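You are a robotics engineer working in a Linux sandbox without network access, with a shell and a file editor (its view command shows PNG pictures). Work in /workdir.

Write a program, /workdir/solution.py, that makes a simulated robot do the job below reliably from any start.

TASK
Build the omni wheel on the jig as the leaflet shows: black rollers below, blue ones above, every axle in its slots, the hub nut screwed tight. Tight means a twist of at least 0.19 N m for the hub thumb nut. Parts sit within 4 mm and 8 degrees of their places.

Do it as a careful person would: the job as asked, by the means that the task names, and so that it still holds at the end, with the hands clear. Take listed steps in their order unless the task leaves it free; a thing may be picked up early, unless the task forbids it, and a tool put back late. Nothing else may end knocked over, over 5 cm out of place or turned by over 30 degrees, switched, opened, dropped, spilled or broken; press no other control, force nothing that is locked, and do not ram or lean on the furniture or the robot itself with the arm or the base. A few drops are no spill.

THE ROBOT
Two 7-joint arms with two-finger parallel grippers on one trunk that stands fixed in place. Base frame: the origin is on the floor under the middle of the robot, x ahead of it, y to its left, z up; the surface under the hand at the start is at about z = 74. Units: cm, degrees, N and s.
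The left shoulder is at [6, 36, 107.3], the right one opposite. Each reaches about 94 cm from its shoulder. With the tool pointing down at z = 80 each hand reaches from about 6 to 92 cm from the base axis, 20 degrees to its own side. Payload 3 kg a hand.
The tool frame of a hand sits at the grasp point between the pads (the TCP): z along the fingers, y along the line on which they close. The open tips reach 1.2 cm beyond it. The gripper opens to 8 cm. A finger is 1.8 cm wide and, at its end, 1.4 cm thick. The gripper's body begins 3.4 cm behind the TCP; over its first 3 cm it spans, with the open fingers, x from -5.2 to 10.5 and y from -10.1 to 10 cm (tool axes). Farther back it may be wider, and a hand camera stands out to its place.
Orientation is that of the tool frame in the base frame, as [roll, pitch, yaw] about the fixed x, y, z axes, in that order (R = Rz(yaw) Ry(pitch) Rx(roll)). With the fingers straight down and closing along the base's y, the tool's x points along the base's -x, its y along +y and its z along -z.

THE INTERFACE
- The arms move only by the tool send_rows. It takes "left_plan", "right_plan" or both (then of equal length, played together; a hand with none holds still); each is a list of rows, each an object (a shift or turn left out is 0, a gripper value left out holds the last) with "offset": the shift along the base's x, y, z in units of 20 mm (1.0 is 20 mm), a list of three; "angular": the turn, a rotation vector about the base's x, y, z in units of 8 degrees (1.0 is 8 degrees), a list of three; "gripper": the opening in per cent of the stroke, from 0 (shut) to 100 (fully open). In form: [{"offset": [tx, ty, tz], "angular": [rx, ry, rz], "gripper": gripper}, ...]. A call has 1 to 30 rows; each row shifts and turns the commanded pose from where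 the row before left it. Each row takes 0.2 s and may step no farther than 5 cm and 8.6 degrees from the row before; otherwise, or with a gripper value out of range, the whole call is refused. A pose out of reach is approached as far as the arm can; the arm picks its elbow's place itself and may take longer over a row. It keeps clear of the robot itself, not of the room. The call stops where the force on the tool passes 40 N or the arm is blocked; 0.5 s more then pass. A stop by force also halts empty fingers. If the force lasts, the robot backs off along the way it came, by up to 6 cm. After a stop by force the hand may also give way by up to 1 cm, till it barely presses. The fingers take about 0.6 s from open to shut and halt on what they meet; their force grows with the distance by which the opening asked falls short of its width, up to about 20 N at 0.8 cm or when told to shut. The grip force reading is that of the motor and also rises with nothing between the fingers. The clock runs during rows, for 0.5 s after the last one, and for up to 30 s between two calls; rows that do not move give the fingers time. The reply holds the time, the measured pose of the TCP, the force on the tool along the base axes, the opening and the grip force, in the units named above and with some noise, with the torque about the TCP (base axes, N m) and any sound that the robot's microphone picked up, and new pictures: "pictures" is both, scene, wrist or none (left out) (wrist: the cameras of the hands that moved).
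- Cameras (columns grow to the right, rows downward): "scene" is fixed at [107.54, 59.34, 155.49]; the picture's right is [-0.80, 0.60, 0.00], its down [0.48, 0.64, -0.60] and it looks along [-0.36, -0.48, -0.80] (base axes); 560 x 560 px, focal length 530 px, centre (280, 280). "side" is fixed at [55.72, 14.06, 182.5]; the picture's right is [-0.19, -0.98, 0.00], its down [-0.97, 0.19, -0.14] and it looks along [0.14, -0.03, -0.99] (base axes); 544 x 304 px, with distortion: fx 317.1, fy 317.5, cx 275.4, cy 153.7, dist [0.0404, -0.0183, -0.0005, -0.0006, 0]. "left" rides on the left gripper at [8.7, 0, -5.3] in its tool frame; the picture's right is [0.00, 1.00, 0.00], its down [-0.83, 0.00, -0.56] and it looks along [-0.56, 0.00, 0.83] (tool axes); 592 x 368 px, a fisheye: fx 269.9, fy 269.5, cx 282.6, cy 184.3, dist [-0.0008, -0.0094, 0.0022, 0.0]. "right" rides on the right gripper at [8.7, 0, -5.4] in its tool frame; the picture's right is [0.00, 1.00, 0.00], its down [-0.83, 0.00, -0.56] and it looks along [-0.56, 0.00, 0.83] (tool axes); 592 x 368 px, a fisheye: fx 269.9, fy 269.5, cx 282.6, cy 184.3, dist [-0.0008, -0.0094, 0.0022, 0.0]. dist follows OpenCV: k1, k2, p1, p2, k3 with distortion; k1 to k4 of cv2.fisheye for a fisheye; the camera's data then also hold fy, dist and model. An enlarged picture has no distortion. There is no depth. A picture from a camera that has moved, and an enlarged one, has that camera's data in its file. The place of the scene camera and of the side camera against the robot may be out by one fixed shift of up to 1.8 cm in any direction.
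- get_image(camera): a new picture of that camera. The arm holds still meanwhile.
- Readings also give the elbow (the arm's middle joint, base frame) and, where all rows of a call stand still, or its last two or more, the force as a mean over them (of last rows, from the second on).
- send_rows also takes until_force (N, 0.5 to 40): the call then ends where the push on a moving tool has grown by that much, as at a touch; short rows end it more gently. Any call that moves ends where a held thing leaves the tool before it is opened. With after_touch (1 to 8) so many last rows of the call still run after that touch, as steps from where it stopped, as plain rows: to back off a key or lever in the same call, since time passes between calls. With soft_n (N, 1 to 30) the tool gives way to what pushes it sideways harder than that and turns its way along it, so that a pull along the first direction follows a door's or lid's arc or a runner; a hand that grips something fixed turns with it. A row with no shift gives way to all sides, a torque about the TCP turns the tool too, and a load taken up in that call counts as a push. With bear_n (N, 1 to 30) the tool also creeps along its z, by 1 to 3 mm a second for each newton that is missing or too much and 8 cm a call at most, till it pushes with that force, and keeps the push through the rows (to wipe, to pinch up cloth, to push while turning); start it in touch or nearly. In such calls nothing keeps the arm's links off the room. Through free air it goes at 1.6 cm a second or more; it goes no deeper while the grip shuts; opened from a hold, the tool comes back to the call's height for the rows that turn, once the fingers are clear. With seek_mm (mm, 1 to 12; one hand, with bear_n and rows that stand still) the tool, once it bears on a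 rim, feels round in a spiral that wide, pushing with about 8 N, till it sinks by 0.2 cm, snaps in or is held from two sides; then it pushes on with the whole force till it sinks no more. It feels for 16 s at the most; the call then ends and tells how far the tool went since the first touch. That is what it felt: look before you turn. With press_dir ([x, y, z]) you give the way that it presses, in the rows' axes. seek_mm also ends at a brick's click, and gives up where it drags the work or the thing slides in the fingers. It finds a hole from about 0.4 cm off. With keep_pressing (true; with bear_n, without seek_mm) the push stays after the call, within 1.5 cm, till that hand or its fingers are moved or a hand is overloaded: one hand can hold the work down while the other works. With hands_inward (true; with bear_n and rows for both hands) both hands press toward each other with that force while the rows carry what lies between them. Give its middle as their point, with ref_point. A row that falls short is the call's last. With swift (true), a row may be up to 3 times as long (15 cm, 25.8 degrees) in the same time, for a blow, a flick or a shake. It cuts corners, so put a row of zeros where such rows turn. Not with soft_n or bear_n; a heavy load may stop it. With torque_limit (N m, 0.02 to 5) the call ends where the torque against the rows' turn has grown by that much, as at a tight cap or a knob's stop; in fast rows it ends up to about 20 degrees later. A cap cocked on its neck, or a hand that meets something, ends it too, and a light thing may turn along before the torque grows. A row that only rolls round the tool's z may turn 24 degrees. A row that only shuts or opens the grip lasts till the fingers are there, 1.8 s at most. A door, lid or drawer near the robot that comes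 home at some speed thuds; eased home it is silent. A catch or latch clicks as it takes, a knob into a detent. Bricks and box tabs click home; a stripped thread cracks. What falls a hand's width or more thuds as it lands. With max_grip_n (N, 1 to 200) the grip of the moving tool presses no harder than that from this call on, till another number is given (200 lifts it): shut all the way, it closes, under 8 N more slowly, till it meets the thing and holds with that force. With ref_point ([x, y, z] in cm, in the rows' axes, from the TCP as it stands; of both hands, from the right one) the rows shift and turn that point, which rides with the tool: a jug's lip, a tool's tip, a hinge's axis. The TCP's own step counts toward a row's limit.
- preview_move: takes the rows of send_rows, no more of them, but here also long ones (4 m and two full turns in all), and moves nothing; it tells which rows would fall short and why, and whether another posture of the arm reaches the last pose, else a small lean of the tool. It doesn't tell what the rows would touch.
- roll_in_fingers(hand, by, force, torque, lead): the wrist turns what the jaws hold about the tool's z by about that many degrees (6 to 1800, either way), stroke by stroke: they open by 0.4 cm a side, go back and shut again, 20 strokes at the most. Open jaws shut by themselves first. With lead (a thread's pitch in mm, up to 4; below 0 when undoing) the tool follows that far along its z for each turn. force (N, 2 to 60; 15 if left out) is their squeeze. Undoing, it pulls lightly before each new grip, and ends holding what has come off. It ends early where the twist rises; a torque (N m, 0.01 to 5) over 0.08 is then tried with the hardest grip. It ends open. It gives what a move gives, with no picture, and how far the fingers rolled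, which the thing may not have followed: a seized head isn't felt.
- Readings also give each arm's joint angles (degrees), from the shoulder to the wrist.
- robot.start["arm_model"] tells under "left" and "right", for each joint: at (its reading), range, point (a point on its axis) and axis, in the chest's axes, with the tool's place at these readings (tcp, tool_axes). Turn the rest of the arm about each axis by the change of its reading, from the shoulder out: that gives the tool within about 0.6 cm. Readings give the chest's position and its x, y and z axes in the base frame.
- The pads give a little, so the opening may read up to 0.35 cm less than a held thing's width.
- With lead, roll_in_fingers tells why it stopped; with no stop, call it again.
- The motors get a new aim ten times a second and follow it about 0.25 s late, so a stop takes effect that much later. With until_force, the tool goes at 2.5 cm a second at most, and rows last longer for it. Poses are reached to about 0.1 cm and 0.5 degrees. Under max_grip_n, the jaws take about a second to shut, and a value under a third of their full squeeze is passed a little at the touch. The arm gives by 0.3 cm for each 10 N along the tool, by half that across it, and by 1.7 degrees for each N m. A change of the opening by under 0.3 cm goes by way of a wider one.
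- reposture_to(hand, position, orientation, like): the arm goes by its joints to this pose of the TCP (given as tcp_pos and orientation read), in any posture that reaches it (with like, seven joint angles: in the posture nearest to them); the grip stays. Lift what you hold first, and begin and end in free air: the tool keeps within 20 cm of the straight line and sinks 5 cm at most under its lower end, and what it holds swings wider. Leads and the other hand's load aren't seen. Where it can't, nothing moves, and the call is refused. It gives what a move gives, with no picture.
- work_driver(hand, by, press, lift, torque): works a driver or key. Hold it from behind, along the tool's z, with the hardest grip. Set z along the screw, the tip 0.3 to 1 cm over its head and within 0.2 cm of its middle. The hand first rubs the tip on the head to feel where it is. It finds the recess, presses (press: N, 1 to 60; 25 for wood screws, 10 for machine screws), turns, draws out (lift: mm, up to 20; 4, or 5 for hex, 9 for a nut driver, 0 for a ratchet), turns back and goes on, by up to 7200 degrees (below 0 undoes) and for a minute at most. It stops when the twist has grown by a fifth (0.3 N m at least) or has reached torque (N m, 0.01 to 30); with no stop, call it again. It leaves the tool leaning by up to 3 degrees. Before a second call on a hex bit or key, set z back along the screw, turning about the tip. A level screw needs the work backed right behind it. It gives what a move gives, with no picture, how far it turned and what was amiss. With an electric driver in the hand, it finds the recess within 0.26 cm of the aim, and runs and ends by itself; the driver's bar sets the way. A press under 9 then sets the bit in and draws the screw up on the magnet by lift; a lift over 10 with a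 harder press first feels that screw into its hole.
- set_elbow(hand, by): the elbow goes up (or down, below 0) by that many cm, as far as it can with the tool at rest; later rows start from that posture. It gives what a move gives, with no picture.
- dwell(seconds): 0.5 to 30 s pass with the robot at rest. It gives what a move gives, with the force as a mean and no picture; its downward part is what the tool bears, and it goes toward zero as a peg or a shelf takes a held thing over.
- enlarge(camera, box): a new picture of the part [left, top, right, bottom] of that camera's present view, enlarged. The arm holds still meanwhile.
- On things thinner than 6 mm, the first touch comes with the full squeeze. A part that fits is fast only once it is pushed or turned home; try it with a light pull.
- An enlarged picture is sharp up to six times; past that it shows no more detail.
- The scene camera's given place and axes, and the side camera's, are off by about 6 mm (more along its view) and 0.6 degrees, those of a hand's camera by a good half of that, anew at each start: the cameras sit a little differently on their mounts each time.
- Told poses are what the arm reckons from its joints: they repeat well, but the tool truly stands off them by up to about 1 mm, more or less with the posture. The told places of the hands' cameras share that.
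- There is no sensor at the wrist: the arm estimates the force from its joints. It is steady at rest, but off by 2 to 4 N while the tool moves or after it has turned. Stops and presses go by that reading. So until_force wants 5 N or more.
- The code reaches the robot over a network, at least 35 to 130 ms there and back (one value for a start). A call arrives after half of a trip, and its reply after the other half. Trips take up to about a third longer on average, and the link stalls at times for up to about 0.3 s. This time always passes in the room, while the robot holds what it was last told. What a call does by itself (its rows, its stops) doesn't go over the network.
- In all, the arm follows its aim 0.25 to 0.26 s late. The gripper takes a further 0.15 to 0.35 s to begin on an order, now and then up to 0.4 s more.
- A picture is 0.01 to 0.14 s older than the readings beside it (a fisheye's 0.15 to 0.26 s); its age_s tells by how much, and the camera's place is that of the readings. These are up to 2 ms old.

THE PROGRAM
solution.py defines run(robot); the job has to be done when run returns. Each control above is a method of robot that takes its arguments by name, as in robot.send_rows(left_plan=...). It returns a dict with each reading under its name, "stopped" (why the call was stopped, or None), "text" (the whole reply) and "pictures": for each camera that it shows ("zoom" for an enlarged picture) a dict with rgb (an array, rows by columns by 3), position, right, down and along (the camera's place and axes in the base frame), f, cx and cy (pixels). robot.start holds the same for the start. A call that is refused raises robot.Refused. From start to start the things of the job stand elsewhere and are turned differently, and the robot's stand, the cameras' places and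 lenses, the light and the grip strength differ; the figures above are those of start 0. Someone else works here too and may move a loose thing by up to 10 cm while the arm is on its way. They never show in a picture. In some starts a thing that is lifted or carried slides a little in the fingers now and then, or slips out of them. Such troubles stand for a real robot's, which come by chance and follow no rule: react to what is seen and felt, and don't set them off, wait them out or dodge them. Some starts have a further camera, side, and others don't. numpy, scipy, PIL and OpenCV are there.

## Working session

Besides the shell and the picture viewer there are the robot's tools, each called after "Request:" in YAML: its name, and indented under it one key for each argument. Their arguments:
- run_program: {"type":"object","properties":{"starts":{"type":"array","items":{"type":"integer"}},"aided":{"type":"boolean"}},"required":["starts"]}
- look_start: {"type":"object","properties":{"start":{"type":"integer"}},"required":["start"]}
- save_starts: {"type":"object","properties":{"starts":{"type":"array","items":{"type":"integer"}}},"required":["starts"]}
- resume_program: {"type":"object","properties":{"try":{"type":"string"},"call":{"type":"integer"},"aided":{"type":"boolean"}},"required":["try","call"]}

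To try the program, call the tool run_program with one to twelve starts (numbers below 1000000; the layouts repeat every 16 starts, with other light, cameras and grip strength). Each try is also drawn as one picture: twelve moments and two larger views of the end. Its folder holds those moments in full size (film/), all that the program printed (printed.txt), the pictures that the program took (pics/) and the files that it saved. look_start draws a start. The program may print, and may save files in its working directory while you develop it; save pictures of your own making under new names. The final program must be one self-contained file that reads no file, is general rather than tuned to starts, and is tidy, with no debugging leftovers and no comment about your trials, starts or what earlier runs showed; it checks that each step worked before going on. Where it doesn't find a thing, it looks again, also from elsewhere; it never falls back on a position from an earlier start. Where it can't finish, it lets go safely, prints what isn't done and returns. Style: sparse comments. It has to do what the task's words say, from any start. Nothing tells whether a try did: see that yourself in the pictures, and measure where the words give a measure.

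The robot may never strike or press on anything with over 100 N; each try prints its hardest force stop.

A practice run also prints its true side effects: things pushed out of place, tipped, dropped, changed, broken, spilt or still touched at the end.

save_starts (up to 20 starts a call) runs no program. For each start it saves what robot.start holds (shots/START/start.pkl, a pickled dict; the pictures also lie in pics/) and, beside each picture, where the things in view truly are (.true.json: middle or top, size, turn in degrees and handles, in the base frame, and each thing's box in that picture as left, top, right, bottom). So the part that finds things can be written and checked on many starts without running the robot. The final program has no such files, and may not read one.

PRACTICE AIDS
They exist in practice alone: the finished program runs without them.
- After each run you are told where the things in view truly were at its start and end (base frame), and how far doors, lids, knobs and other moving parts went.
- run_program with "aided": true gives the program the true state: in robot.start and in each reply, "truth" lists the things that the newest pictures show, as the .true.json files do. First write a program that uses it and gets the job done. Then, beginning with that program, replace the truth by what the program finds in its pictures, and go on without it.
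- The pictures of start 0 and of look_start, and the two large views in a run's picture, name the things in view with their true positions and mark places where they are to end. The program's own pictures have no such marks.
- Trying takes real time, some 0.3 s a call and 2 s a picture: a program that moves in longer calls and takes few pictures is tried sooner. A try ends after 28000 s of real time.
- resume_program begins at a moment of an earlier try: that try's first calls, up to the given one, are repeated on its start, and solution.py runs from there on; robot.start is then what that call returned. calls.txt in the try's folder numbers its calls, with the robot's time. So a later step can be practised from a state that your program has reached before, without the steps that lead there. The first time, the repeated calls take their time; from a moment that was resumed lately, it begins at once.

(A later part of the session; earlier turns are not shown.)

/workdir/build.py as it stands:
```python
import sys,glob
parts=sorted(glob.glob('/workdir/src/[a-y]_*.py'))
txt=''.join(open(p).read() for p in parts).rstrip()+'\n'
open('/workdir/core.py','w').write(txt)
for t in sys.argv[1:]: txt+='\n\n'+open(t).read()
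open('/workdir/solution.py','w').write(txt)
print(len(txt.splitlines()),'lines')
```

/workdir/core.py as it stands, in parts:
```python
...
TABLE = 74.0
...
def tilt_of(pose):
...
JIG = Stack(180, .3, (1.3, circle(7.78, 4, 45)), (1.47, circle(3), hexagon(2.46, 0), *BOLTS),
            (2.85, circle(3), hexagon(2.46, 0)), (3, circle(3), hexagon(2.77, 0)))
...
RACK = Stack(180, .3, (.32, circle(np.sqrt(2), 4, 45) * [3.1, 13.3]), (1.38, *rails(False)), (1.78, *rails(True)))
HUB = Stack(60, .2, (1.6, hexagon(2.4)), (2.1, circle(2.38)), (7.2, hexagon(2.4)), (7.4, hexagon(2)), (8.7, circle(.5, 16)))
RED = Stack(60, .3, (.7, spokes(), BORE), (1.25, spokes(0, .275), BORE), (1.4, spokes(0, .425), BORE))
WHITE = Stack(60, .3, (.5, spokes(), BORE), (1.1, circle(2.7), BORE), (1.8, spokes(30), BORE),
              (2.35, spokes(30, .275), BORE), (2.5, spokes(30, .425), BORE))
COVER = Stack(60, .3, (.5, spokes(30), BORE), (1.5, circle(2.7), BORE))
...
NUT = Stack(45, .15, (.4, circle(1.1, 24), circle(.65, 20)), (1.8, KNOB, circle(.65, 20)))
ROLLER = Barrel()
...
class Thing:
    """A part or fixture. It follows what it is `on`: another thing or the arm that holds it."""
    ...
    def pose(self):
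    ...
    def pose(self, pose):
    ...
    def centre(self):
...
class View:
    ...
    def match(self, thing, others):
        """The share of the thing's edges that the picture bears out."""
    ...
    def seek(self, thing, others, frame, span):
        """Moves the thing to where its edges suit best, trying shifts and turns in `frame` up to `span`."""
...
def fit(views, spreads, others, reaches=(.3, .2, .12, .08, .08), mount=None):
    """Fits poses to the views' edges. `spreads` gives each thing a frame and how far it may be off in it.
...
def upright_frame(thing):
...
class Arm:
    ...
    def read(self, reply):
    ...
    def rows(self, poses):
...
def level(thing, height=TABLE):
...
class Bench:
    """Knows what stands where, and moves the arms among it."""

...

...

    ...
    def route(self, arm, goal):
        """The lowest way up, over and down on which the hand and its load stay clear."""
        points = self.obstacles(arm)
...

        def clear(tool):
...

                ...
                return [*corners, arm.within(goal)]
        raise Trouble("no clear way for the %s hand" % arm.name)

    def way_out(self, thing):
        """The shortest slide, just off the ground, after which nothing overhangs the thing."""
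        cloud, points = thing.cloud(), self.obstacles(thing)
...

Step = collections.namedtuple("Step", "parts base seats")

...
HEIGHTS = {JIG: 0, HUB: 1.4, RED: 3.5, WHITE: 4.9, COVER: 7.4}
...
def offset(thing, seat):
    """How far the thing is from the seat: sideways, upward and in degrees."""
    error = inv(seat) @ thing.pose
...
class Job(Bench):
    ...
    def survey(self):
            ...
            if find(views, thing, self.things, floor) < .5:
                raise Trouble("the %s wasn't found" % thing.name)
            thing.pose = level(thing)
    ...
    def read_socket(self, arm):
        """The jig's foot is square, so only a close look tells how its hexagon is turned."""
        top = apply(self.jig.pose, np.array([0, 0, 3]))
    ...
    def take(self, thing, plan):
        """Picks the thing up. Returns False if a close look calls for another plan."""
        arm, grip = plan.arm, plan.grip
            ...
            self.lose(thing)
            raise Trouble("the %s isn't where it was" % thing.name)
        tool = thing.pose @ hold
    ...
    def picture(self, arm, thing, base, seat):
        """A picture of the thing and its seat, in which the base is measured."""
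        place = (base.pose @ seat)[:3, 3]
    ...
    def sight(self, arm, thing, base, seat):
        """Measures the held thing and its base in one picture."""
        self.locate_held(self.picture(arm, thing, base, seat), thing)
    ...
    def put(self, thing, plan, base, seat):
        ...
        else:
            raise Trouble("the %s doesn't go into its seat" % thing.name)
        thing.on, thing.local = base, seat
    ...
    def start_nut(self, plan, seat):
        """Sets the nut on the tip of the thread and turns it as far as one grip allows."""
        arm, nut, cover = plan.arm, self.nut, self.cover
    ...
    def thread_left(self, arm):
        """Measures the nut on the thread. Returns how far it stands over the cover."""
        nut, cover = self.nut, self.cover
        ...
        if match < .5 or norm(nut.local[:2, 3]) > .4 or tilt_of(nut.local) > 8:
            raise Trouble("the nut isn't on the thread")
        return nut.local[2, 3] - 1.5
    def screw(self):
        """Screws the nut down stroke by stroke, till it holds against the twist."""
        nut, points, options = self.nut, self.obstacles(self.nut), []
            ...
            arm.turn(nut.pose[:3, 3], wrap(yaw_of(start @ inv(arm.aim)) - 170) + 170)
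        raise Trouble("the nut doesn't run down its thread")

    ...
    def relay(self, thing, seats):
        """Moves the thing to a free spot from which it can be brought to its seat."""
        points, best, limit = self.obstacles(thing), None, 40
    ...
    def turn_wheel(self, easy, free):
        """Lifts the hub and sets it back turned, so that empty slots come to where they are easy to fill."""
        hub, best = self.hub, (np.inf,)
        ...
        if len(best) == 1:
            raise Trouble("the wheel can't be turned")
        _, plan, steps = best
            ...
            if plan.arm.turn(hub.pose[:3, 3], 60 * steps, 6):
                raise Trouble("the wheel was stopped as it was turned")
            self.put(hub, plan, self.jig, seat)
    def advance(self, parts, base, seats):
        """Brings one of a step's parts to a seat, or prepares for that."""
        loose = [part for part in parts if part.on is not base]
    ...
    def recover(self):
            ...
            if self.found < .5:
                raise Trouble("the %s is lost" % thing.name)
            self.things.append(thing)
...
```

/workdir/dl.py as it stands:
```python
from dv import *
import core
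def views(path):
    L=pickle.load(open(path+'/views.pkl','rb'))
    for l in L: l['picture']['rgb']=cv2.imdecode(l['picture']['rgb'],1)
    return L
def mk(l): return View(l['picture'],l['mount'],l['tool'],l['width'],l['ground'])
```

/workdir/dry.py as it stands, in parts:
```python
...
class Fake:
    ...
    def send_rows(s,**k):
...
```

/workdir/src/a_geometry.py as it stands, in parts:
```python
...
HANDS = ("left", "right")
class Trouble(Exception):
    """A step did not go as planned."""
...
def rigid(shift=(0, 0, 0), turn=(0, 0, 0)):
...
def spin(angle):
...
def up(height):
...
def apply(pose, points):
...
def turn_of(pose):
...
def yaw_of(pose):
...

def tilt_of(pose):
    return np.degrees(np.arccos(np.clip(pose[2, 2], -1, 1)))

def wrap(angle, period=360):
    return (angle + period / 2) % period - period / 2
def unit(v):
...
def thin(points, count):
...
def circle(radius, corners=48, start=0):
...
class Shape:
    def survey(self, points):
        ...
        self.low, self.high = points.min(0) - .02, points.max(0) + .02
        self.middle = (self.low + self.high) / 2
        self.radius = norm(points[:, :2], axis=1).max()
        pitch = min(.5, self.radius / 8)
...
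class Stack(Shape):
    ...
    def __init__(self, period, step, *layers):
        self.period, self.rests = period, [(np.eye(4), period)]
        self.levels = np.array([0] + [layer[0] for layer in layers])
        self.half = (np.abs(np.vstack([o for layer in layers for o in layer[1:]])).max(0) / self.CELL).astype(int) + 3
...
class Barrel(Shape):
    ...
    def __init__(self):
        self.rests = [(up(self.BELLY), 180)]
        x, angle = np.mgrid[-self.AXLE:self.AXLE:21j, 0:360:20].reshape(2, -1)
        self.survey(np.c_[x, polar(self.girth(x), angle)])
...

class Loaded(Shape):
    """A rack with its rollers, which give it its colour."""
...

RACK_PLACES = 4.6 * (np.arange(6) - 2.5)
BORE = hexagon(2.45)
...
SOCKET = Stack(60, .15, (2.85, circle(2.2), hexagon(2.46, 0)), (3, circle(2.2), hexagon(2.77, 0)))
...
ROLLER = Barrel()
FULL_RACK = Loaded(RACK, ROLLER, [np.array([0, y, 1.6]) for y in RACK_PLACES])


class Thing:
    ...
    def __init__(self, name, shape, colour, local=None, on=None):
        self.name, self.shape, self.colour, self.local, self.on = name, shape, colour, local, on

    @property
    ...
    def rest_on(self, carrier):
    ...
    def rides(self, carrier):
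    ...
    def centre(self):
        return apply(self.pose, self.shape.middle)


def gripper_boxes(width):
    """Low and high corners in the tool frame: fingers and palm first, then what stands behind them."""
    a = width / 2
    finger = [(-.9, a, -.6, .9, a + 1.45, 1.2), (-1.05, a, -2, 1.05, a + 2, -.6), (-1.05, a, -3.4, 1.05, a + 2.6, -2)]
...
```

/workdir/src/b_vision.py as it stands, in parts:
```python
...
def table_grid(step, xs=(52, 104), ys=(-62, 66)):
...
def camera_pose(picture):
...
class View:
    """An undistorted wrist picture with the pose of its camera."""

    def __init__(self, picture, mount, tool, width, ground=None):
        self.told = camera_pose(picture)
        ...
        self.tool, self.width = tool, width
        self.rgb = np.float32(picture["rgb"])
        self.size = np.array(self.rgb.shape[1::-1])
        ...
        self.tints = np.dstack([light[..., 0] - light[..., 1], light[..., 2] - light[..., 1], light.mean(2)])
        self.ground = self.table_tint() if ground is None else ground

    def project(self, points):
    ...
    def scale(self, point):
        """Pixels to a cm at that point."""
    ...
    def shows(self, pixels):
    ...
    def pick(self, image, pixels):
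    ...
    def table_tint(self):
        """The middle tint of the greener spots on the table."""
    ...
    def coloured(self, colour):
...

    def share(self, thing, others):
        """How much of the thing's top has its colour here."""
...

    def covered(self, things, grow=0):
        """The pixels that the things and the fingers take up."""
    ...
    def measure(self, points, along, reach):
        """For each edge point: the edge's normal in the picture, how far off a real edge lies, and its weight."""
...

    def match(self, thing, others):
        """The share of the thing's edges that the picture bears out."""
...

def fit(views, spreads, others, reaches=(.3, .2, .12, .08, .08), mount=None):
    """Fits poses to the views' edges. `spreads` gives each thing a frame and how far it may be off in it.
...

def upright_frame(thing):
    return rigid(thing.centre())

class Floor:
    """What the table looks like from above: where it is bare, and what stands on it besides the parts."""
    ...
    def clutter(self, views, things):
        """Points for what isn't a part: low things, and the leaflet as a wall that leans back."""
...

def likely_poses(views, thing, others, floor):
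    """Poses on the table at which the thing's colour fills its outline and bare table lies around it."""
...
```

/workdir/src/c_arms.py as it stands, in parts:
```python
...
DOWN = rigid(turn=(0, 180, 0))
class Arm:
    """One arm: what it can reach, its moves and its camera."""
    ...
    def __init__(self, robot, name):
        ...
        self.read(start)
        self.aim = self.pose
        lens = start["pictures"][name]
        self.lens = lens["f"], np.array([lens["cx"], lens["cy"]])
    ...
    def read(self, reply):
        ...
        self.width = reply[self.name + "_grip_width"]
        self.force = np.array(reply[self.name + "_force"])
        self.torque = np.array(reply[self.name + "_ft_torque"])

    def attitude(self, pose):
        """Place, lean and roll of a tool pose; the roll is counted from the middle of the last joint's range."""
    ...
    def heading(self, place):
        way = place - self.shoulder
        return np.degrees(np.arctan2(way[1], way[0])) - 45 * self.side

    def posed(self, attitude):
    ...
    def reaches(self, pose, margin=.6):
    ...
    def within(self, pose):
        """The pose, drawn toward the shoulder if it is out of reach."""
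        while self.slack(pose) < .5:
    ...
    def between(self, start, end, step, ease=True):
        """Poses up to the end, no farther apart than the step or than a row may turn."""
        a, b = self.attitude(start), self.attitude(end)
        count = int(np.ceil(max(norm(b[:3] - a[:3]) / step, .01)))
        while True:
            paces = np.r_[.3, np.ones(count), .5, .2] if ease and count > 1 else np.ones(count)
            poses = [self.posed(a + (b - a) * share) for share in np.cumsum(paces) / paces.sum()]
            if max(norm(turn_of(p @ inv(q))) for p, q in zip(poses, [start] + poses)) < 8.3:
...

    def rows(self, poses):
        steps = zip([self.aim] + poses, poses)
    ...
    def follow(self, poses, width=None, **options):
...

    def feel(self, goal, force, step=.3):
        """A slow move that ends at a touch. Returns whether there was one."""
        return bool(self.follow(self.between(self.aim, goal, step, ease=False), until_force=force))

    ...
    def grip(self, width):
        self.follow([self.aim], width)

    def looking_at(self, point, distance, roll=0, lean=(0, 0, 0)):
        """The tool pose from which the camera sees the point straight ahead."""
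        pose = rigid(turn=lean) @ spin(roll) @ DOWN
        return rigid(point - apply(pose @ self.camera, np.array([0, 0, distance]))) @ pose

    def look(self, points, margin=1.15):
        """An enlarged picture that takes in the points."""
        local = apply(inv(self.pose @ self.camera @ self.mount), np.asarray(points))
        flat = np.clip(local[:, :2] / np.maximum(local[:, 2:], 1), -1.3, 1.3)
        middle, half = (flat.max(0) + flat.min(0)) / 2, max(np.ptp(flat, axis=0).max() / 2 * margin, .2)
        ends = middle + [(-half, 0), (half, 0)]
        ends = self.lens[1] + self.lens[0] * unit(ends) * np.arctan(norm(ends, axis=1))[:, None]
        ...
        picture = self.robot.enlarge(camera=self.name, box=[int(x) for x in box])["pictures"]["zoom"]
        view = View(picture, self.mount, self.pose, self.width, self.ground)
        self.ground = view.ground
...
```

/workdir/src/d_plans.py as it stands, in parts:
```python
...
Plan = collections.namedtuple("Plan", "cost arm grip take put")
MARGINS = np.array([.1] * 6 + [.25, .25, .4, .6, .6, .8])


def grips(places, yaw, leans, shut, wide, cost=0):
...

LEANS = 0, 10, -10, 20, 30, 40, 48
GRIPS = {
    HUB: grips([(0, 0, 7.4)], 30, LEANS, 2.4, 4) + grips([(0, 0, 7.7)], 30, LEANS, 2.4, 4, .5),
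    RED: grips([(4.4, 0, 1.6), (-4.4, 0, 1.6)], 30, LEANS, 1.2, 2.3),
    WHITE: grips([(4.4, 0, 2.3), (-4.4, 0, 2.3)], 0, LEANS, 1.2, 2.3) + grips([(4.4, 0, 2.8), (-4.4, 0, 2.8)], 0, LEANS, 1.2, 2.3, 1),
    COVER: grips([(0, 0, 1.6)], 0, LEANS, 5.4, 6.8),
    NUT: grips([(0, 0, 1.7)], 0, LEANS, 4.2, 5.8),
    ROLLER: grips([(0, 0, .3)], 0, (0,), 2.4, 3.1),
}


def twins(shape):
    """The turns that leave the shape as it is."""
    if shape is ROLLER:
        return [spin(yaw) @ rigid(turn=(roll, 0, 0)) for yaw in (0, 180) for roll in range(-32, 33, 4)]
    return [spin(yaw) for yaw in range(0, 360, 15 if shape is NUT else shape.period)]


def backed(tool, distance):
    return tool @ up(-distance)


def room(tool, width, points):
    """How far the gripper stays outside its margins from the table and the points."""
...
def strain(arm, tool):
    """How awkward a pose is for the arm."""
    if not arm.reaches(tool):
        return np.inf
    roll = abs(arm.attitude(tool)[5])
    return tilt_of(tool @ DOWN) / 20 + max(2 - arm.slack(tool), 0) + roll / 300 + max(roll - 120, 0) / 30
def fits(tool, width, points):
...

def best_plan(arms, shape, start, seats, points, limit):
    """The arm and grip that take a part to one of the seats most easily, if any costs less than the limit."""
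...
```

```bash
cd /workdir && export OMP_NUM_THREADS=1 && ls runs/016_start9 | grep -v "^o[0-9]\|^state" ; cat > t.py <<'E'
from dl import *
import re,sys
SH={'red plate':RED,'white plate':WHITE,'hub':HUB,'jig':JIG,'cover':COVER,'nut':NUT,'rack':RACK,'black roller':ROLLER,'blue roller':ROLLER}
def scene(l): return [Thing(n,SH[n],'red',p) for n,p in l['things']]
for run in sys.argv[1:]:
    L=views('runs/'+run); txt=open(f'runs/{run}/log.txt').read().split('\n'); rows=[]
    for i,line in enumerate(txt):
        m=re.search(r'locate (\d+) (red plate|white plate) match ([\d.]+)',line)
        if not m or 'held' not in txt[i+1] or 'roller' not in txt[i+1] or 'until_force' in txt[i-1]: continue
        k,name=int(m[1]),m[2]; l=L[k-1]; v=mk(l); T=scene(l); t=next(x for x in T if x.name==name)
        p0=level(t,TABLE+HEIGHTS[t.shape]+.1); t.pose=p0
        v.seek(t,T,upright_frame(t),(.4,.4,.24,0,0,3))
        fit([v],{t:(upright_frame(t),(.3,.3,.2,1.5,1.5,2))},T,(.15,.12,.08,.06,.06))
        r=min((x for x in T if x.shape is ROLLER),key=lambda x:norm(x.centre()-v.tool[:3,3]))
        rows.append((k,float(m[3]),v.match(t,T),t.pose[2,3]-TABLE-HEIGHTS[t.shape],tilt_of(t.pose),*(inv(v.tool)@r.pose)[:3,3]))
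    R=np.array(rows); print(run,len(R),'old match',np.percentile(R[:,1],[0,10,50]),'new',np.percentile(R[:,2],[0,10,50]),'z',np.percentile(R[:,3],[0,10,50,90,100]),'tilt',np.percentile(R[:,4],[50,90,100]))
    print(' '.join(f'{r[0]:.0f}:{r[3]:.2f}/{r[4]:.1f}' for r in R))
E
python3 t.py 016_start6 & python3 t.py 016_start9; wait
```

```text
calls.txt
film
film.png
log.txt
pics
printed.txt
solution.py
views.pkl
016_start9 25 old match [0.28 0.57 0.93] new [0.86 0.88 0.93] z [0.05 0.07 0.1  0.16 0.38] tilt [0.2  0.27 0.47]
25:0.12/0.2 26:0.06/0.2 30:0.05/0.2 31:0.12/0.3 35:0.12/0.2 36:0.12/0.1 40:0.14/0.5 41:0.10/0.1 49:0.10/0.3 50:0.13/0.3 54:0.32/0.2 55:0.08/0.0 64:0.12/0.1 65:0.08/0.2 69:0.07/0.1 70:0.09/0.2 74:0.06/0.2 75:0.08/0.3 79:0.38/0.2 80:0.17/0.2 82:0.13/0.2 92:0.09/0.2 93:0.13/0.3 97:0.10/0.1 98:0.08/0.2
016_start6 29 old match [0.47 0.63 0.86] new [0.86 0.87 0.93] z [0.09 0.1  0.15 0.17 0.21] tilt [0.25 0.34 0.74]
25:0.10/0.3 26:0.09/0.3 30:0.15/0.2 31:0.17/0.3 35:0.14/0.3 36:0.14/0.3 38:0.14/0.3 40:0.14/0.3 42:0.15/0.2 46:0.18/0.7 47:0.20/0.7 55:0.11/0.2 56:0.13/0.3 60:0.17/0.1 61:0.16/0.1 70:0.13/0.1 71:0.16/0.2 75:0.17/0.1 76:0.15/0.1 80:0.12/0.1 81:0.11/0.2 89:0.16/0.2 90:0.15/0.3 94:0.15/0.4 95:0.10/0.3 103:0.15/0.1 104:0.21/0.2 106:0.10/0.2 108:0.16/0.2
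```

```bash
cd /workdir && python3 - <<'E'
import re
def sub(path, old, new):
    s=open(path).read(); assert s.count(old)==1,(path,old,s.count(old)); open(path,'w').write(s.replace(old,new))
def cut(path, start, end, new):
    s=open(path).read(); a=s.index(start); b=s.index(end,a) if end else len(s); open(path,'w').write(s[:a]+new+s[b:])
A='src/a_geometry.py'
sub(A,'''        self.middle = (self.low + self.high) / 2
''','''        self.middle, self.rest = (self.low + self.high) / 2, up(-self.low[2])
''')
sub(A,'''        self.period, self.rests = period, [(np.eye(4), period)]
''','''        self.period = period
''')
sub(A,'''        self.rests = [(up(self.BELLY), 180)]
''','')
cut(A,'class Loaded(Shape):','RACK_PLACES = ','''class Group(Shape):
    """Shapes at fixed poses, seen as one."""

    def __init__(self, period, *parts):
        self.period, self.parts = period, parts
        self.survey(np.vstack([apply(pose, shape.cloud) for shape, pose in parts]))

    def inside(self, points):
        return np.any([shape.inside(apply(inv(pose), points)) for shape, pose in self.parts], 0)

    def edges(self, eye):
        found = []
        for shape, pose in self.parts:
            points, along, out = shape.edges(apply(inv(pose), eye))
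            found.append((apply(pose, points), along @ pose[:3, :3].T, out @ pose[:3, :3].T))
        return [np.vstack(part) for part in zip(*found)]


''')
sub(A,'''FULL_RACK = Loaded(RACK, ROLLER, [np.array([0, y, 1.6]) for y in RACK_PLACES])
''','''RACK_SEATS = [rigid((0, y, 1.6)) for y in RACK_PLACES]
FULL_RACK = Group(180, (RACK, np.eye(4)), *[(ROLLER, seat) for seat in RACK_SEATS])
FULL_RACK.tops = FULL_RACK.tops[FULL_RACK.tops[:, 2] > 2.3]  # the rollers give it its colour
LYING = rigid((-3.7, 0, 2.79), (0, 103, 0))
LYING_HUB = Group(360, (HUB, LYING))
''')
sub(A,'''        self.name, self.shape, self.colour, self.local, self.on = name, shape, colour, local, on
''','''        self.name, self.shape, self.colour, self.on = name, shape, colour, on
        self.local = np.eye(4) if local is None else local
        self.stray = self.relayed = False
''')
sub(A,'''def tilt_of(pose):''','''def tilt_of(pose):''')
sub(A,'''def wrap(angle''','''def level(pose, height=TABLE):
    return rigid((*pose[:2, 3], height), (0, 0, yaw_of(pose)))


def wrap(angle''')
sub(A,'''        return apply(self.pose, self.shape.middle)
''','''        return apply(self.pose, self.shape.middle)

    def frame(self):
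        """An upright frame at its centre."""
        return rigid(self.centre(), (0, 0, yaw_of(self.pose)))
''')
B='src/b_vision.py'
cut(B,'    def __init__(self, picture, mount','        self.rgb =','''    def __init__(self, picture, arm):
        self.arm, self.tool, self.width = arm, arm.pose, arm.width
        self.told = camera_pose(picture)
        self.eye = self.told @ arm.mount
        self.focal, self.middle = picture["f"], np.array([picture["cx"], picture["cy"]]) - .5
''')
sub(B,"self.table_tint() if ground is None else ground","self.table_tint() if arm.ground is None else arm.ground")
cut(B,'    def share(self, thing, others):','    def covered(','''    def painted(self, thing, others):
        """For each point on the thing's top that is in sight, whether it has the thing's colour."""
        points = apply(thing.pose, thing.shape.tops)
        points = points[self.clear(points + (0, 0, .1), [thing] + others)]
        return self.pick(self.coloured(thing.colour), self.project(points))

''')
cut(B,'    def match(self, thing, others):','def fit(','''    def confirmed(self, thing, others):
        """For each edge point in sight, how far the picture bears it out."""
        points, along = self.edges(thing, others)
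        if len(points) < 25:
            return np.zeros(0)
        _, offset, weight = self.measure(apply(thing.pose, points), along @ thing.pose[:3, :3].T, 4)
        slack = np.clip(.035 * self.scale(thing.centre()), .8, 2.5)
        return np.minimum(3 * weight, 1) * (abs(offset) < slack)


def edge_match(views, thing, others):
    marks = np.concatenate([view.confirmed(thing, others) for view in views])
    return marks.sum() / max(len(marks), 1)


def colour_match(views, thing, others):
    marks = np.concatenate([view.painted(thing, others) for view in views])
    return marks.sum() / max(len(marks), 5)


def seek(views, thing, others, frame, span, steps=6):
    """Moves the thing to where its edges suit best, trying shifts and turns in `frame` up to `span`."""
    pose, step, seen = inv(frame) @ thing.pose, max(*span[:3], .12 * steps) / steps, []
    for view in views:
        points, along = view.edges(thing, others)
        if len(points) >= 25:
            grain = cv2.GaussianBlur(view.grain, (0, 0), max(.45 * step * view.scale(thing.centre()), .8))
            seen.append((view, grain, apply(pose, thin(points, 220)), thin(along, 220) @ pose[:3, :3].T))
    if not seen:
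        return
    lever = np.percentile(norm(seen[0][2], axis=1), 80)
    counts = np.round(np.r_[span[:3], np.radians(span[3:]) * lever] / step).astype(int)
    tries = [np.linspace(-s, s, 2 * n + 1) if n else [0] for s, n in zip(span, counts)]
    shifts, best = np.array(list(itertools.product(*tries[:3]))), (-np.inf, None)
    for turn in itertools.product(*tries[3:]):
        turned, score = frame @ rigid(turn=turn), 0
        for view, grain, points, along in seen:
            at = apply(turned, points)
            x, y = unit(view.project(at + .01 * along @ turned[:3, :3].T) - view.project(at)).T
            pixels = view.project(at + (shifts @ frame[:3, :3].T)[:, None])
            score = score + (view.pick(grain, pixels) * np.c_[y * y - x * x, -2 * x * y]).sum((1, 2))
        if score.max() > best[0]:
            best = score.max(), rigid(shifts[score.argmax()], turn)
    thing.pose = frame @ best[1] @ pose


''')
cut(B,'def upright_frame(thing):','class Floor:','''def settle(views, thing, others):
    """Fits a thing that may lie askew. Returns how well it then matches."""
    start, best = thing.pose, (-1, None)
    turn = min(86 / thing.shape.radius, thing.shape.period / 2)
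    tilt = (0, 35) if thing.shape in (ROLLER, LYING_HUB) else (15, 15)
    flat, askew = ((1.5, 1.5, .9, 0, 0, turn), 6), ((1, 1, 1, *tilt, 0), 3)
    for searches in ((), (flat,), (askew, ((.8, .8, .5, 0, 0, turn / 2), 4)), (askew,)):
        thing.pose = start
        for span, steps in searches:
            seek(views, thing, others, thing.frame(), span, steps)
        fit(views, {thing: (thing.frame(), (1, 1, 1, 10, 10, 10))}, others)
        best = max(best, (edge_match(views, thing, others), thing.pose), key=lambda found: found[0])
        if best[0] > .75:
            break
        if searches:
            start = thing.pose
    match, thing.pose = best
    return match


''')
cut(B,'def likely_poses(',None,'''def perches(places, things, radius):
    """The places, and those beside a thing raised to the heights that it reaches."""
    points, found = np.vstack([thing.cloud() for thing in things]), [places]
    for height in (1.3, 2.6, 4.8, 7.3):
        gaps = cKDTree(points[points[:, 2] > TABLE + height - .6, :2]).query(places[:, :2])[0]
        found.append(places[gaps < radius] + (0, 0, height))
    return np.vstack(found)


def likely_poses(views, thing, others, places):
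    """Poses at which the thing's colour fills its outline and bare table lies around it, the likeliest first."""
    shape, maps = thing.shape, []
    for view in views:
        own, seen = view.coloured(thing.colour), ~view.covered([])
        alike = [other for other in others if view.pick(own, view.project(other.cloud())).mean() > .25]
        own = own * (1 - .5 * view.covered(alike)) * ~view.covered([other for other in alike if other.shape is shape])
        around = view.coloured("table") | view.covered(others)
        maps.append(np.float32(np.dstack([own, around & seen, seen])))

    def shares(places, points):
        votes = sum(view.pick(image, view.project(places[:, None] + points)) for view, image in zip(views, maps))
        return (votes[..., :2] / np.maximum(votes[..., 2:], 1)).mean(1)

    guesses = [spin(yaw) @ shape.rest for yaw in np.arange(0, shape.period, np.degrees(1.5 / shape.radius))]
    scores = np.zeros((len(guesses), len(places)))
    for score, guess in zip(scores, guesses):
        cloud, ways = apply(guess, shape.cloud), np.c_[circle(1, 16), np.zeros(16)]
        around = cloud[(cloud @ ways.T).argmax(0)] + 1.2 * ways
        around = np.vstack([around, (around + np.roll(around, 1, 0)) / 2])
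        tops = apply(guess, thin(shape.tops, 47))
        near = np.flatnonzero(shares(places, thin(tops, 5))[:, 0] > .3)
        score[near] = shares(places[near], tops)[:, 0] * (1 + shares(places[near], around)[:, 1])
    while scores.max() > .6:
        guess, place = np.unravel_index(scores.argmax(), scores.shape)
        scores[:, norm(places - places[place], axis=1) < max(2.2, .55 * shape.radius)] = 0
        yield rigid(places[place]) @ guesses[guess]


def find(views, thing, others, floor, fallen=False):
    """Looks for the thing wherever the views reach and leaves it at the best place. Returns how well it suits."""
    best, shape = (0, thing.pose), thing.shape
    places = floor.places(np.clip(shape.radius / 6, .5, .9))
    guesses = likely_poses(views, thing, others, perches(places, others, shape.radius) if fallen else places)
    for guess in itertools.islice(guesses, 30 if fallen else 8):
        showing = [view for view in views if view.shows(view.project(apply(guess, shape.tops))).mean() > .7]
        for group in [showing] if fallen and showing else [[view] for view in showing]:
            thing.pose = guess
            if fallen:
                settle(group, thing, others)
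            else:
                seek(group, thing, others, thing.frame(), (1.7, 1.7, shape.radius / 12, 0, 0, min(86 / shape.radius, shape.period / 2)))
                fit(group, {thing: (thing.frame(), (1, 1, .5, .4, .4, 6))}, others)
            merit = edge_match(group, thing, others) * min(colour_match(group, thing, others) / .9, 1) ** 2
            best = max(best, (merit, thing.pose), key=lambda found: found[0])
        if best[0] > .6:
            break
    merit, thing.pose = best
    return merit
''')
C='src/c_arms.py'
sub(C,'''        self.aim = self.pose
        lens =''','''        self.aim, self.hold = self.pose, 0
        lens =''')
sub(C,'''"_ft_torque"])
''','''"_ft_torque"])
        self.joints = reply[self.name + "_joint angles"]
''')
sub(C,'''        self.force = np.array(reply[self.name + "_force"])
''','')
cut(C,'        count = int(np.ceil(max(norm','            poses = [self.posed','''        distance = norm(b[:3] - a[:3])
        count = int(distance / step) + 1
        while True:
            paces = np.r_[.3, np.ones(count), .5, .2] if ease and (count > 1 or distance > .5) else np.ones(count)
''')
cut(C,'    def rows(self, poses):','    def feel(','''    def follow(self, poses, width=None, first=0, **options):
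        """Sends the tool through the poses, one a row; the fingers act from row `first`. Returns whether it stopped."""
        steps = zip([self.aim] + poses, poses)
        rows = [{"offset": list((b[:3, 3] - a[:3, 3]) / 2), "angular": list(turn_of(b @ inv(a)) / 8)} for a, b in steps]
        if width is not None:
            self.hold = 0
            for row in rows[first:]:
                row["gripper"] = float(np.clip(width / .08, 0, 100))
        for k in range(0, len(rows), 30):
            reply = self.robot.send_rows(**{self.name + "_plan": rows[k:k + 30]}, **options)
            self.read(reply)
            self.aim = poses[k:k + 30][-1]
            error = inv(self.aim) @ self.pose
            stopped = bool(reply["stopped"]) or norm(error[:3, 3]) > 1.6 or norm(turn_of(error)) > 5
            if stopped:
                self.aim = self.pose
            if self.width < self.hold - .5:
                self.hold = 0
                raise Trouble("a part slipped from the %s hand" % self.name)
            if stopped:
                return True
        return False

    def move(self, *goals, step=4, width=None):
        """A move through free air. The aim is then drawn toward the reading, as it drifts."""
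        legs = [self.between(start, goal, step) for start, goal in zip((self.aim, *goals), goals)]
        if self.follow(sum(legs, []) + legs[-1][-1:], width, len(legs[0])):
            raise Trouble("the %s hand was stopped on its way" % self.name)
        error = inv(self.aim) @ self.pose
        self.aim = self.aim @ rigid(.6 * error[:3, 3], .4 * turn_of(error))

''')
sub(C,"return bool(self.follow(self.between(self.aim, goal, step, ease=False), until_force=force))","return self.follow(self.between(self.aim, goal, step, ease=False), until_force=force)")
sub(C,'''        self.follow([self.aim], width)
''','''        self.follow([self.aim], width)
        self.hold = 0 if width else self.width

    def twisted(self):
        return abs(self.joints[2]) > 70

    def untwist(self):
        """Takes the same pose with the elbow straight up."""
        angles = Rotation.from_matrix(self.pose[:3, :3]).as_euler("xyz", degrees=True)
        self.read(self.robot.reposture_to(hand=self.name, position=list(self.pose[:3, 3]), orientation=list(angles),
                                          like=[-25, 15, 0, 110, 0, 50, -25]))
        self.aim = self.pose
''')
sub(C,'''        return np.degrees(np.arctan2(way[1], way[0])) - 45 * self.side
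''','''        return np.degrees(np.arctan2(way[1], way[0])) - 45 * self.side
''')
cut(C,'    def looking_at(','    def look(','''    def looking_at(self, point, distance, roll=0, lean=0):
        """The tool pose from which the camera sees the point straight ahead; unrolled, it looks from the shoulder."""
        pose = rigid(turn=(0, lean, 0)) @ spin(self.heading(point) + (45 + roll) * self.side) @ DOWN
        return self.within(rigid(point - apply(pose @ self.camera, np.array([0, 0, distance]))) @ pose)

''')
sub(C,"View(picture, self.mount, self.pose, self.width, self.ground)","View(picture, self)")
D='src/d_plans.py'
cut(D,'LEANS = ','def backed(','''LEANS = 0, 10, -10, 20, 30, 40, 48
GRIPS = {
    HUB: grips([(0, 0, 6)], 30, LEANS, 2.4, 4) + grips([(0, 0, 7.4)], 30, LEANS, 2.4, 4, .4)
    + grips([(0, 0, 7.7)], 30, LEANS, 2.4, 4, .8)
    + grips([(-.4, 0, 6), (-.7, 0, 6.3)], 0, (-47, -50, -53, -56), 2.6, 4.2, 3) + grips([(0, 0, 4.5)], 0, (-103, 103), 2.6, 4.2, 3),
    RED: grips([(4.4, 0, 1.6), (-4.4, 0, 1.6)], 30, LEANS, 1.2, 2.3),
    WHITE: grips([(4.4, 0, 2.3), (-4.4, 0, 2.3)], 0, LEANS, 1.2, 2.3) + grips([(4.4, 0, 2.8), (-4.4, 0, 2.8)], 0, LEANS, 1.2, 2.3, 1),
    COVER: grips([(0, 0, 1.6)], 0, LEANS, 5.4, 6.8),
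    NUT: grips([(0, 0, 1.7)], 0, LEANS, 4.2, 5.8),
    ROLLER: grips([(0, 0, .3)], 0, (0,), 2.4, 3.1) + grips([(0, 0, .4), (.8, 0, .4), (-.8, 0, .4)], 0, (0, 20, -20, 40, -40), 2.3, 3.1, 11)
    + grips([(0, 0, .4)], 90, (0,), 5.2, 6.2, 12) + grips([(0, 0, .9)], 0, (0,), 2.4, 3, 13) + grips([(0, 0, 1.55)], 90, (0,), 3.8, 4.7, 14),
}


def twins(shape, pose):
    """The poses in which the shape looks as it does in this one."""
    if shape is ROLLER:
        pose = pose @ rigid(turn=(np.degrees(np.arctan2(-pose[2, 1], pose[2, 2])), 0, 0))
        return [pose @ spin(yaw) @ rigid(turn=(roll, 0, 0)) for yaw in (0, 180) for roll in range(-32, 33, 4)]
    return [pose @ spin(yaw) for yaw in range(0, 360, 15 if shape is NUT else shape.period)]


''')
cut(D,'def best_plan(',None,'''def best_plan(arms, shape, start, seats, points, limit, load=NOTHING):
    """The arm and grip that take a part, with its load, to one of the seats most easily and below the limit."""
    best = Plan(limit, None, None, None, None)
    takes, puts = twins(shape, start), [twin for seat in seats for twin in twins(shape, seat)]
    for grip, arm in itertools.product(sorted(GRIPS[shape], key=lambda grip: grip.cost), arms):
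        if grip.cost < best.cost:
            cost, take = easiest(arm, grip, takes, np.vstack([points, load]))
            if grip.cost + cost < best.cost:
                more, put = easiest(arm, grip, puts, points)
                if grip.cost + cost + more < best.cost:
                    best = Plan(grip.cost + cost + more, arm, grip, take, put)
    return best if best.arm else None
''')
sub(D,'''MARGINS = np.array([.1] * 6 + [.25, .25, .4, .6, .6, .8])
''','''MARGINS = np.array([.1] * 6 + [.25, .25, .4, .6, .6, .8])
NOTHING = np.zeros((0, 3))
''')
sub(D,'''    if not arm.reaches(tool):
        return np.inf
''','''    if not arm.reaches(tool) or tilt_of(tool @ DOWN) > 62:
        return np.inf
''')
E
cat > src/e_bench.py <<'E'

# ---------------------------------------------------------------- the bench

# How far to search for a thing and how far it may be off: shifts and turns.
ON_TABLE = (1, 1, 0, 0, 0, 12), (1, 1, .06, .2, .2, 6)
ASKEW = (.8, .8, 0, 0, 0, 10), (1, 1, .15, 2, 2, 6)
BOLTED = (.4, .4, 0, 0, 0, 0), (.3, .3, .1, .2, .2, 1)
ON_HUB = (.4, .4, .3, 3, 3, 2), (.3, .3, .2, 1.5, 1.5, 2)
IN_SEAT = (.3, .3, .3, 0, 0, 3), (.2, .2, .3, 3, 3, 3)
ON_THREAD = (.2, .2, .3, 0, 0, 22), (.1, .1, .3, 2, 2, 8)
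IN_HAND = (.7, 0, .7, 0, 12, 0), (.4, .08, .4, 1, 8, 1.5)
FAIR = .4


class Bench:
    """Knows what stands where, and moves the arms among it."""

    def __init__(self, robot):
        self.arms = [Arm(robot, name) for name in HANDS]
        self.things, self.clutter, self.floor = [], NOTHING, None

    def riders(self, thing):
        return [other for other in self.things if other.rides(thing)]

    def load(self, thing):
        return np.vstack([NOTHING] + [rider.cloud() for rider in self.riders(thing)])

    def obstacles(self, *moving):
        staying = [t for t in self.things if not any(t is carrier or t.rides(carrier) for carrier in moving)]
        return np.vstack([self.clutter] + [thing.cloud() for thing in staying])

    def route(self, arm, goal, width=0):
        """The lowest way up, over and down on which the hand and its load stay clear."""
        points, width = self.obstacles(arm), max(width, arm.width)
        load = [apply(inv(arm.pose), thin(thing.cloud(), 400)) for thing in self.riders(arm)]
        tree = cKDTree(points if load else np.zeros((1, 3)))

        def clear(tool):
            carried = apply(tool, np.vstack(load or [[0, 0, -9]]))
            return room(tool, width, points) > .7 and carried[:, 2].min() > TABLE + 3.2 and tree.query(carried)[0].min() > 1.1

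        lowest = max(arm.aim[2, 3], goal[2, 3], 0 if load else TABLE + 13)
        for height in np.arange(lowest, max(lowest + 1, 116)):
            corners = [arm.within(up(height - pose[2, 3]) @ pose) for pose in (arm.aim, goal)]
            if all(clear(tool) for tool in arm.between(*corners, 1.5, ease=False)):
                return [*corners, arm.within(goal)]
        raise Trouble("no clear way for the %s hand" % arm.name)

    def way_out(self, thing):
        """The shortest slide, just off the ground, after which nothing overhangs the thing."""
        cloud, points = thing.cloud(), self.obstacles(thing)
        roof, around = cKDTree(points[points[:, 2] > cloud[:, 2].max() + .3, :2]), cKDTree(points)
        for distance, way in itertools.product(np.arange(0, 8, .5), circle(1, 16)):
            slide = np.r_[distance * way, .3]
            if roof.query(cloud[:, :2] + slide[:2])[0].min() > .5:
                if not distance or all(around.query(cloud + slide * (k, k, 1))[0].min() > .3 for k in (.5, 1)):
                    return slide
        return np.array([0, 0, .3])

    def park(self, arm):
        spot = rigid((61, 62 * arm.side, 100)) @ DOWN
        if norm(arm.aim[:3, 3] - spot[:3, 3]) > 1:
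            arm.move(*self.route(arm, spot))
        if arm.twisted():
            arm.move(up(12) @ spot)
            arm.untwist()
            arm.move(spot)

    def go(self, arm, goal, width=None):
        for other in self.arms:
            if other is not arm or arm.twisted() and not self.riders(arm):
                self.park(other)
        arm.move(*self.route(arm, goal, width or 0), width=width)

    def overview(self, x=62, height=100):
        views = []
        for arm in self.arms:
            for y in (36 * arm.side, 10 * arm.side):
                self.go(arm, rigid((x, y, height)) @ DOWN, 8)
                views.append(arm.look([(far, y + side, TABLE) for far in (58, 98) for side in (-22, 22)], 1))
        return views

    def look_round(self, place, radius, rolls=(50, -50)):
        """Pictures of what lies within the radius of a place, one for each roll of the nearer hand."""
        arm, points, views = min(self.arms, key=lambda arm: norm(place - arm.shoulder)), self.obstacles(), []
        for roll in rolls:
            tool = arm.looking_at(place, 14 + radius, roll)
            while room(tool, 8, points) < 1.5:
                tool = arm.within(rigid((-.5, 0, 1)) @ tool)
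            self.go(arm, tool, 8)
            views.append(arm.look(place + np.c_[circle(radius, 8), np.zeros(8)], 1))
        return views

    def calibrate(self, arm, rack):
        """Finds how the camera sits on the hand, from four sides of a rack. Returns the poorest match."""
        middle, start, views = rack.centre(), rack.pose, []
        for roll, lean in ((70, 0), (0, 20), (-70, 0), (-160, -20)):
            self.go(arm, arm.looking_at(middle + (3, 0, 0), 24, roll, lean))
            view = arm.look(middle + np.array([(0, 13, 0), (0, -13, 0), (14, 0, 0), (-4, 0, 0)]), 1)
            for span in ((1.5, 1.5, .75, 0, 0, 2), (.36, .36, .36, 0, 0, .7)):
                seek([view], rack, self.things, rack.frame(), span)
            fit([view], {rack: (rack.frame(), (1, 1, 1, 1, 1, 3))}, self.things, (.15, .12, .08, .08))
            view.eye, rack.pose = start @ inv(rack.pose) @ view.eye, start
            views.append(view)
        spread = {rack: (rack.frame(), (1, 1, .1, .05, .05, 3))}
        arm.mount = fit(views, spread, self.things, (.1, .1, .08, .08, .06, .06), arm.mount)
        return min(edge_match([view], rack, self.things) for view in views)

    def locate(self, view, thing, span, spread):
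        """Corrects a pose from one picture, searching ever wider. Returns the match, or 0 if the thing isn't seen."""
        start, frame = thing.pose, view.tool if thing.on is view.arm else thing.frame()
        best = FAIR, 0, start
        for width in range(3):
            thing.pose = start
            seek([view], thing, self.things, frame, width * np.array(span))
            fit([view], {thing: (frame, spread)}, self.things, (.15, .12, .08, .06, .06))
            match = edge_match([view], thing, self.things)
            best = max(best, (match - .04 * width, match, thing.pose), key=lambda found: found[0])
            if match > .75:
                break
        _, match, thing.pose = best
        return match
E
cat > src/f_job.py <<'E'


# ---------------------------------------------------------------- the job

Step = collections.namedtuple("Step", "parts base seats")

# How high over its seat a part stands when the tight fit begins, and from how high it may be let go.
FITS = {HUB: (1.6, .25), RED: (5.3, .25), WHITE: (3.9, .25), COVER: (1.4, .25), ROLLER: (1.4, .5)}
HEIGHTS = {JIG: 0, HUB: 1.5, RED: 3.6, WHITE: 5, COVER: 7.5}
LOWER_SEATS = [spin(60 * k) @ rigid((6.4, 0, .95), (0, 0, 90)) for k in range(6)]
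UPPER_SEATS = [spin(60 * k + 30) @ rigid((6.4, 0, 2.05), (0, 0, 90)) for k in range(6)]
HUB_SEAT = up(1.5) @ spin(30)
EASY = 5.5
PITCH, TWIST, TIGHT = .15, .4, .3


def offset(thing, seat):
    """How far the thing is from the seat: sideways, upward and in degrees."""
    error = inv(seat) @ thing.pose
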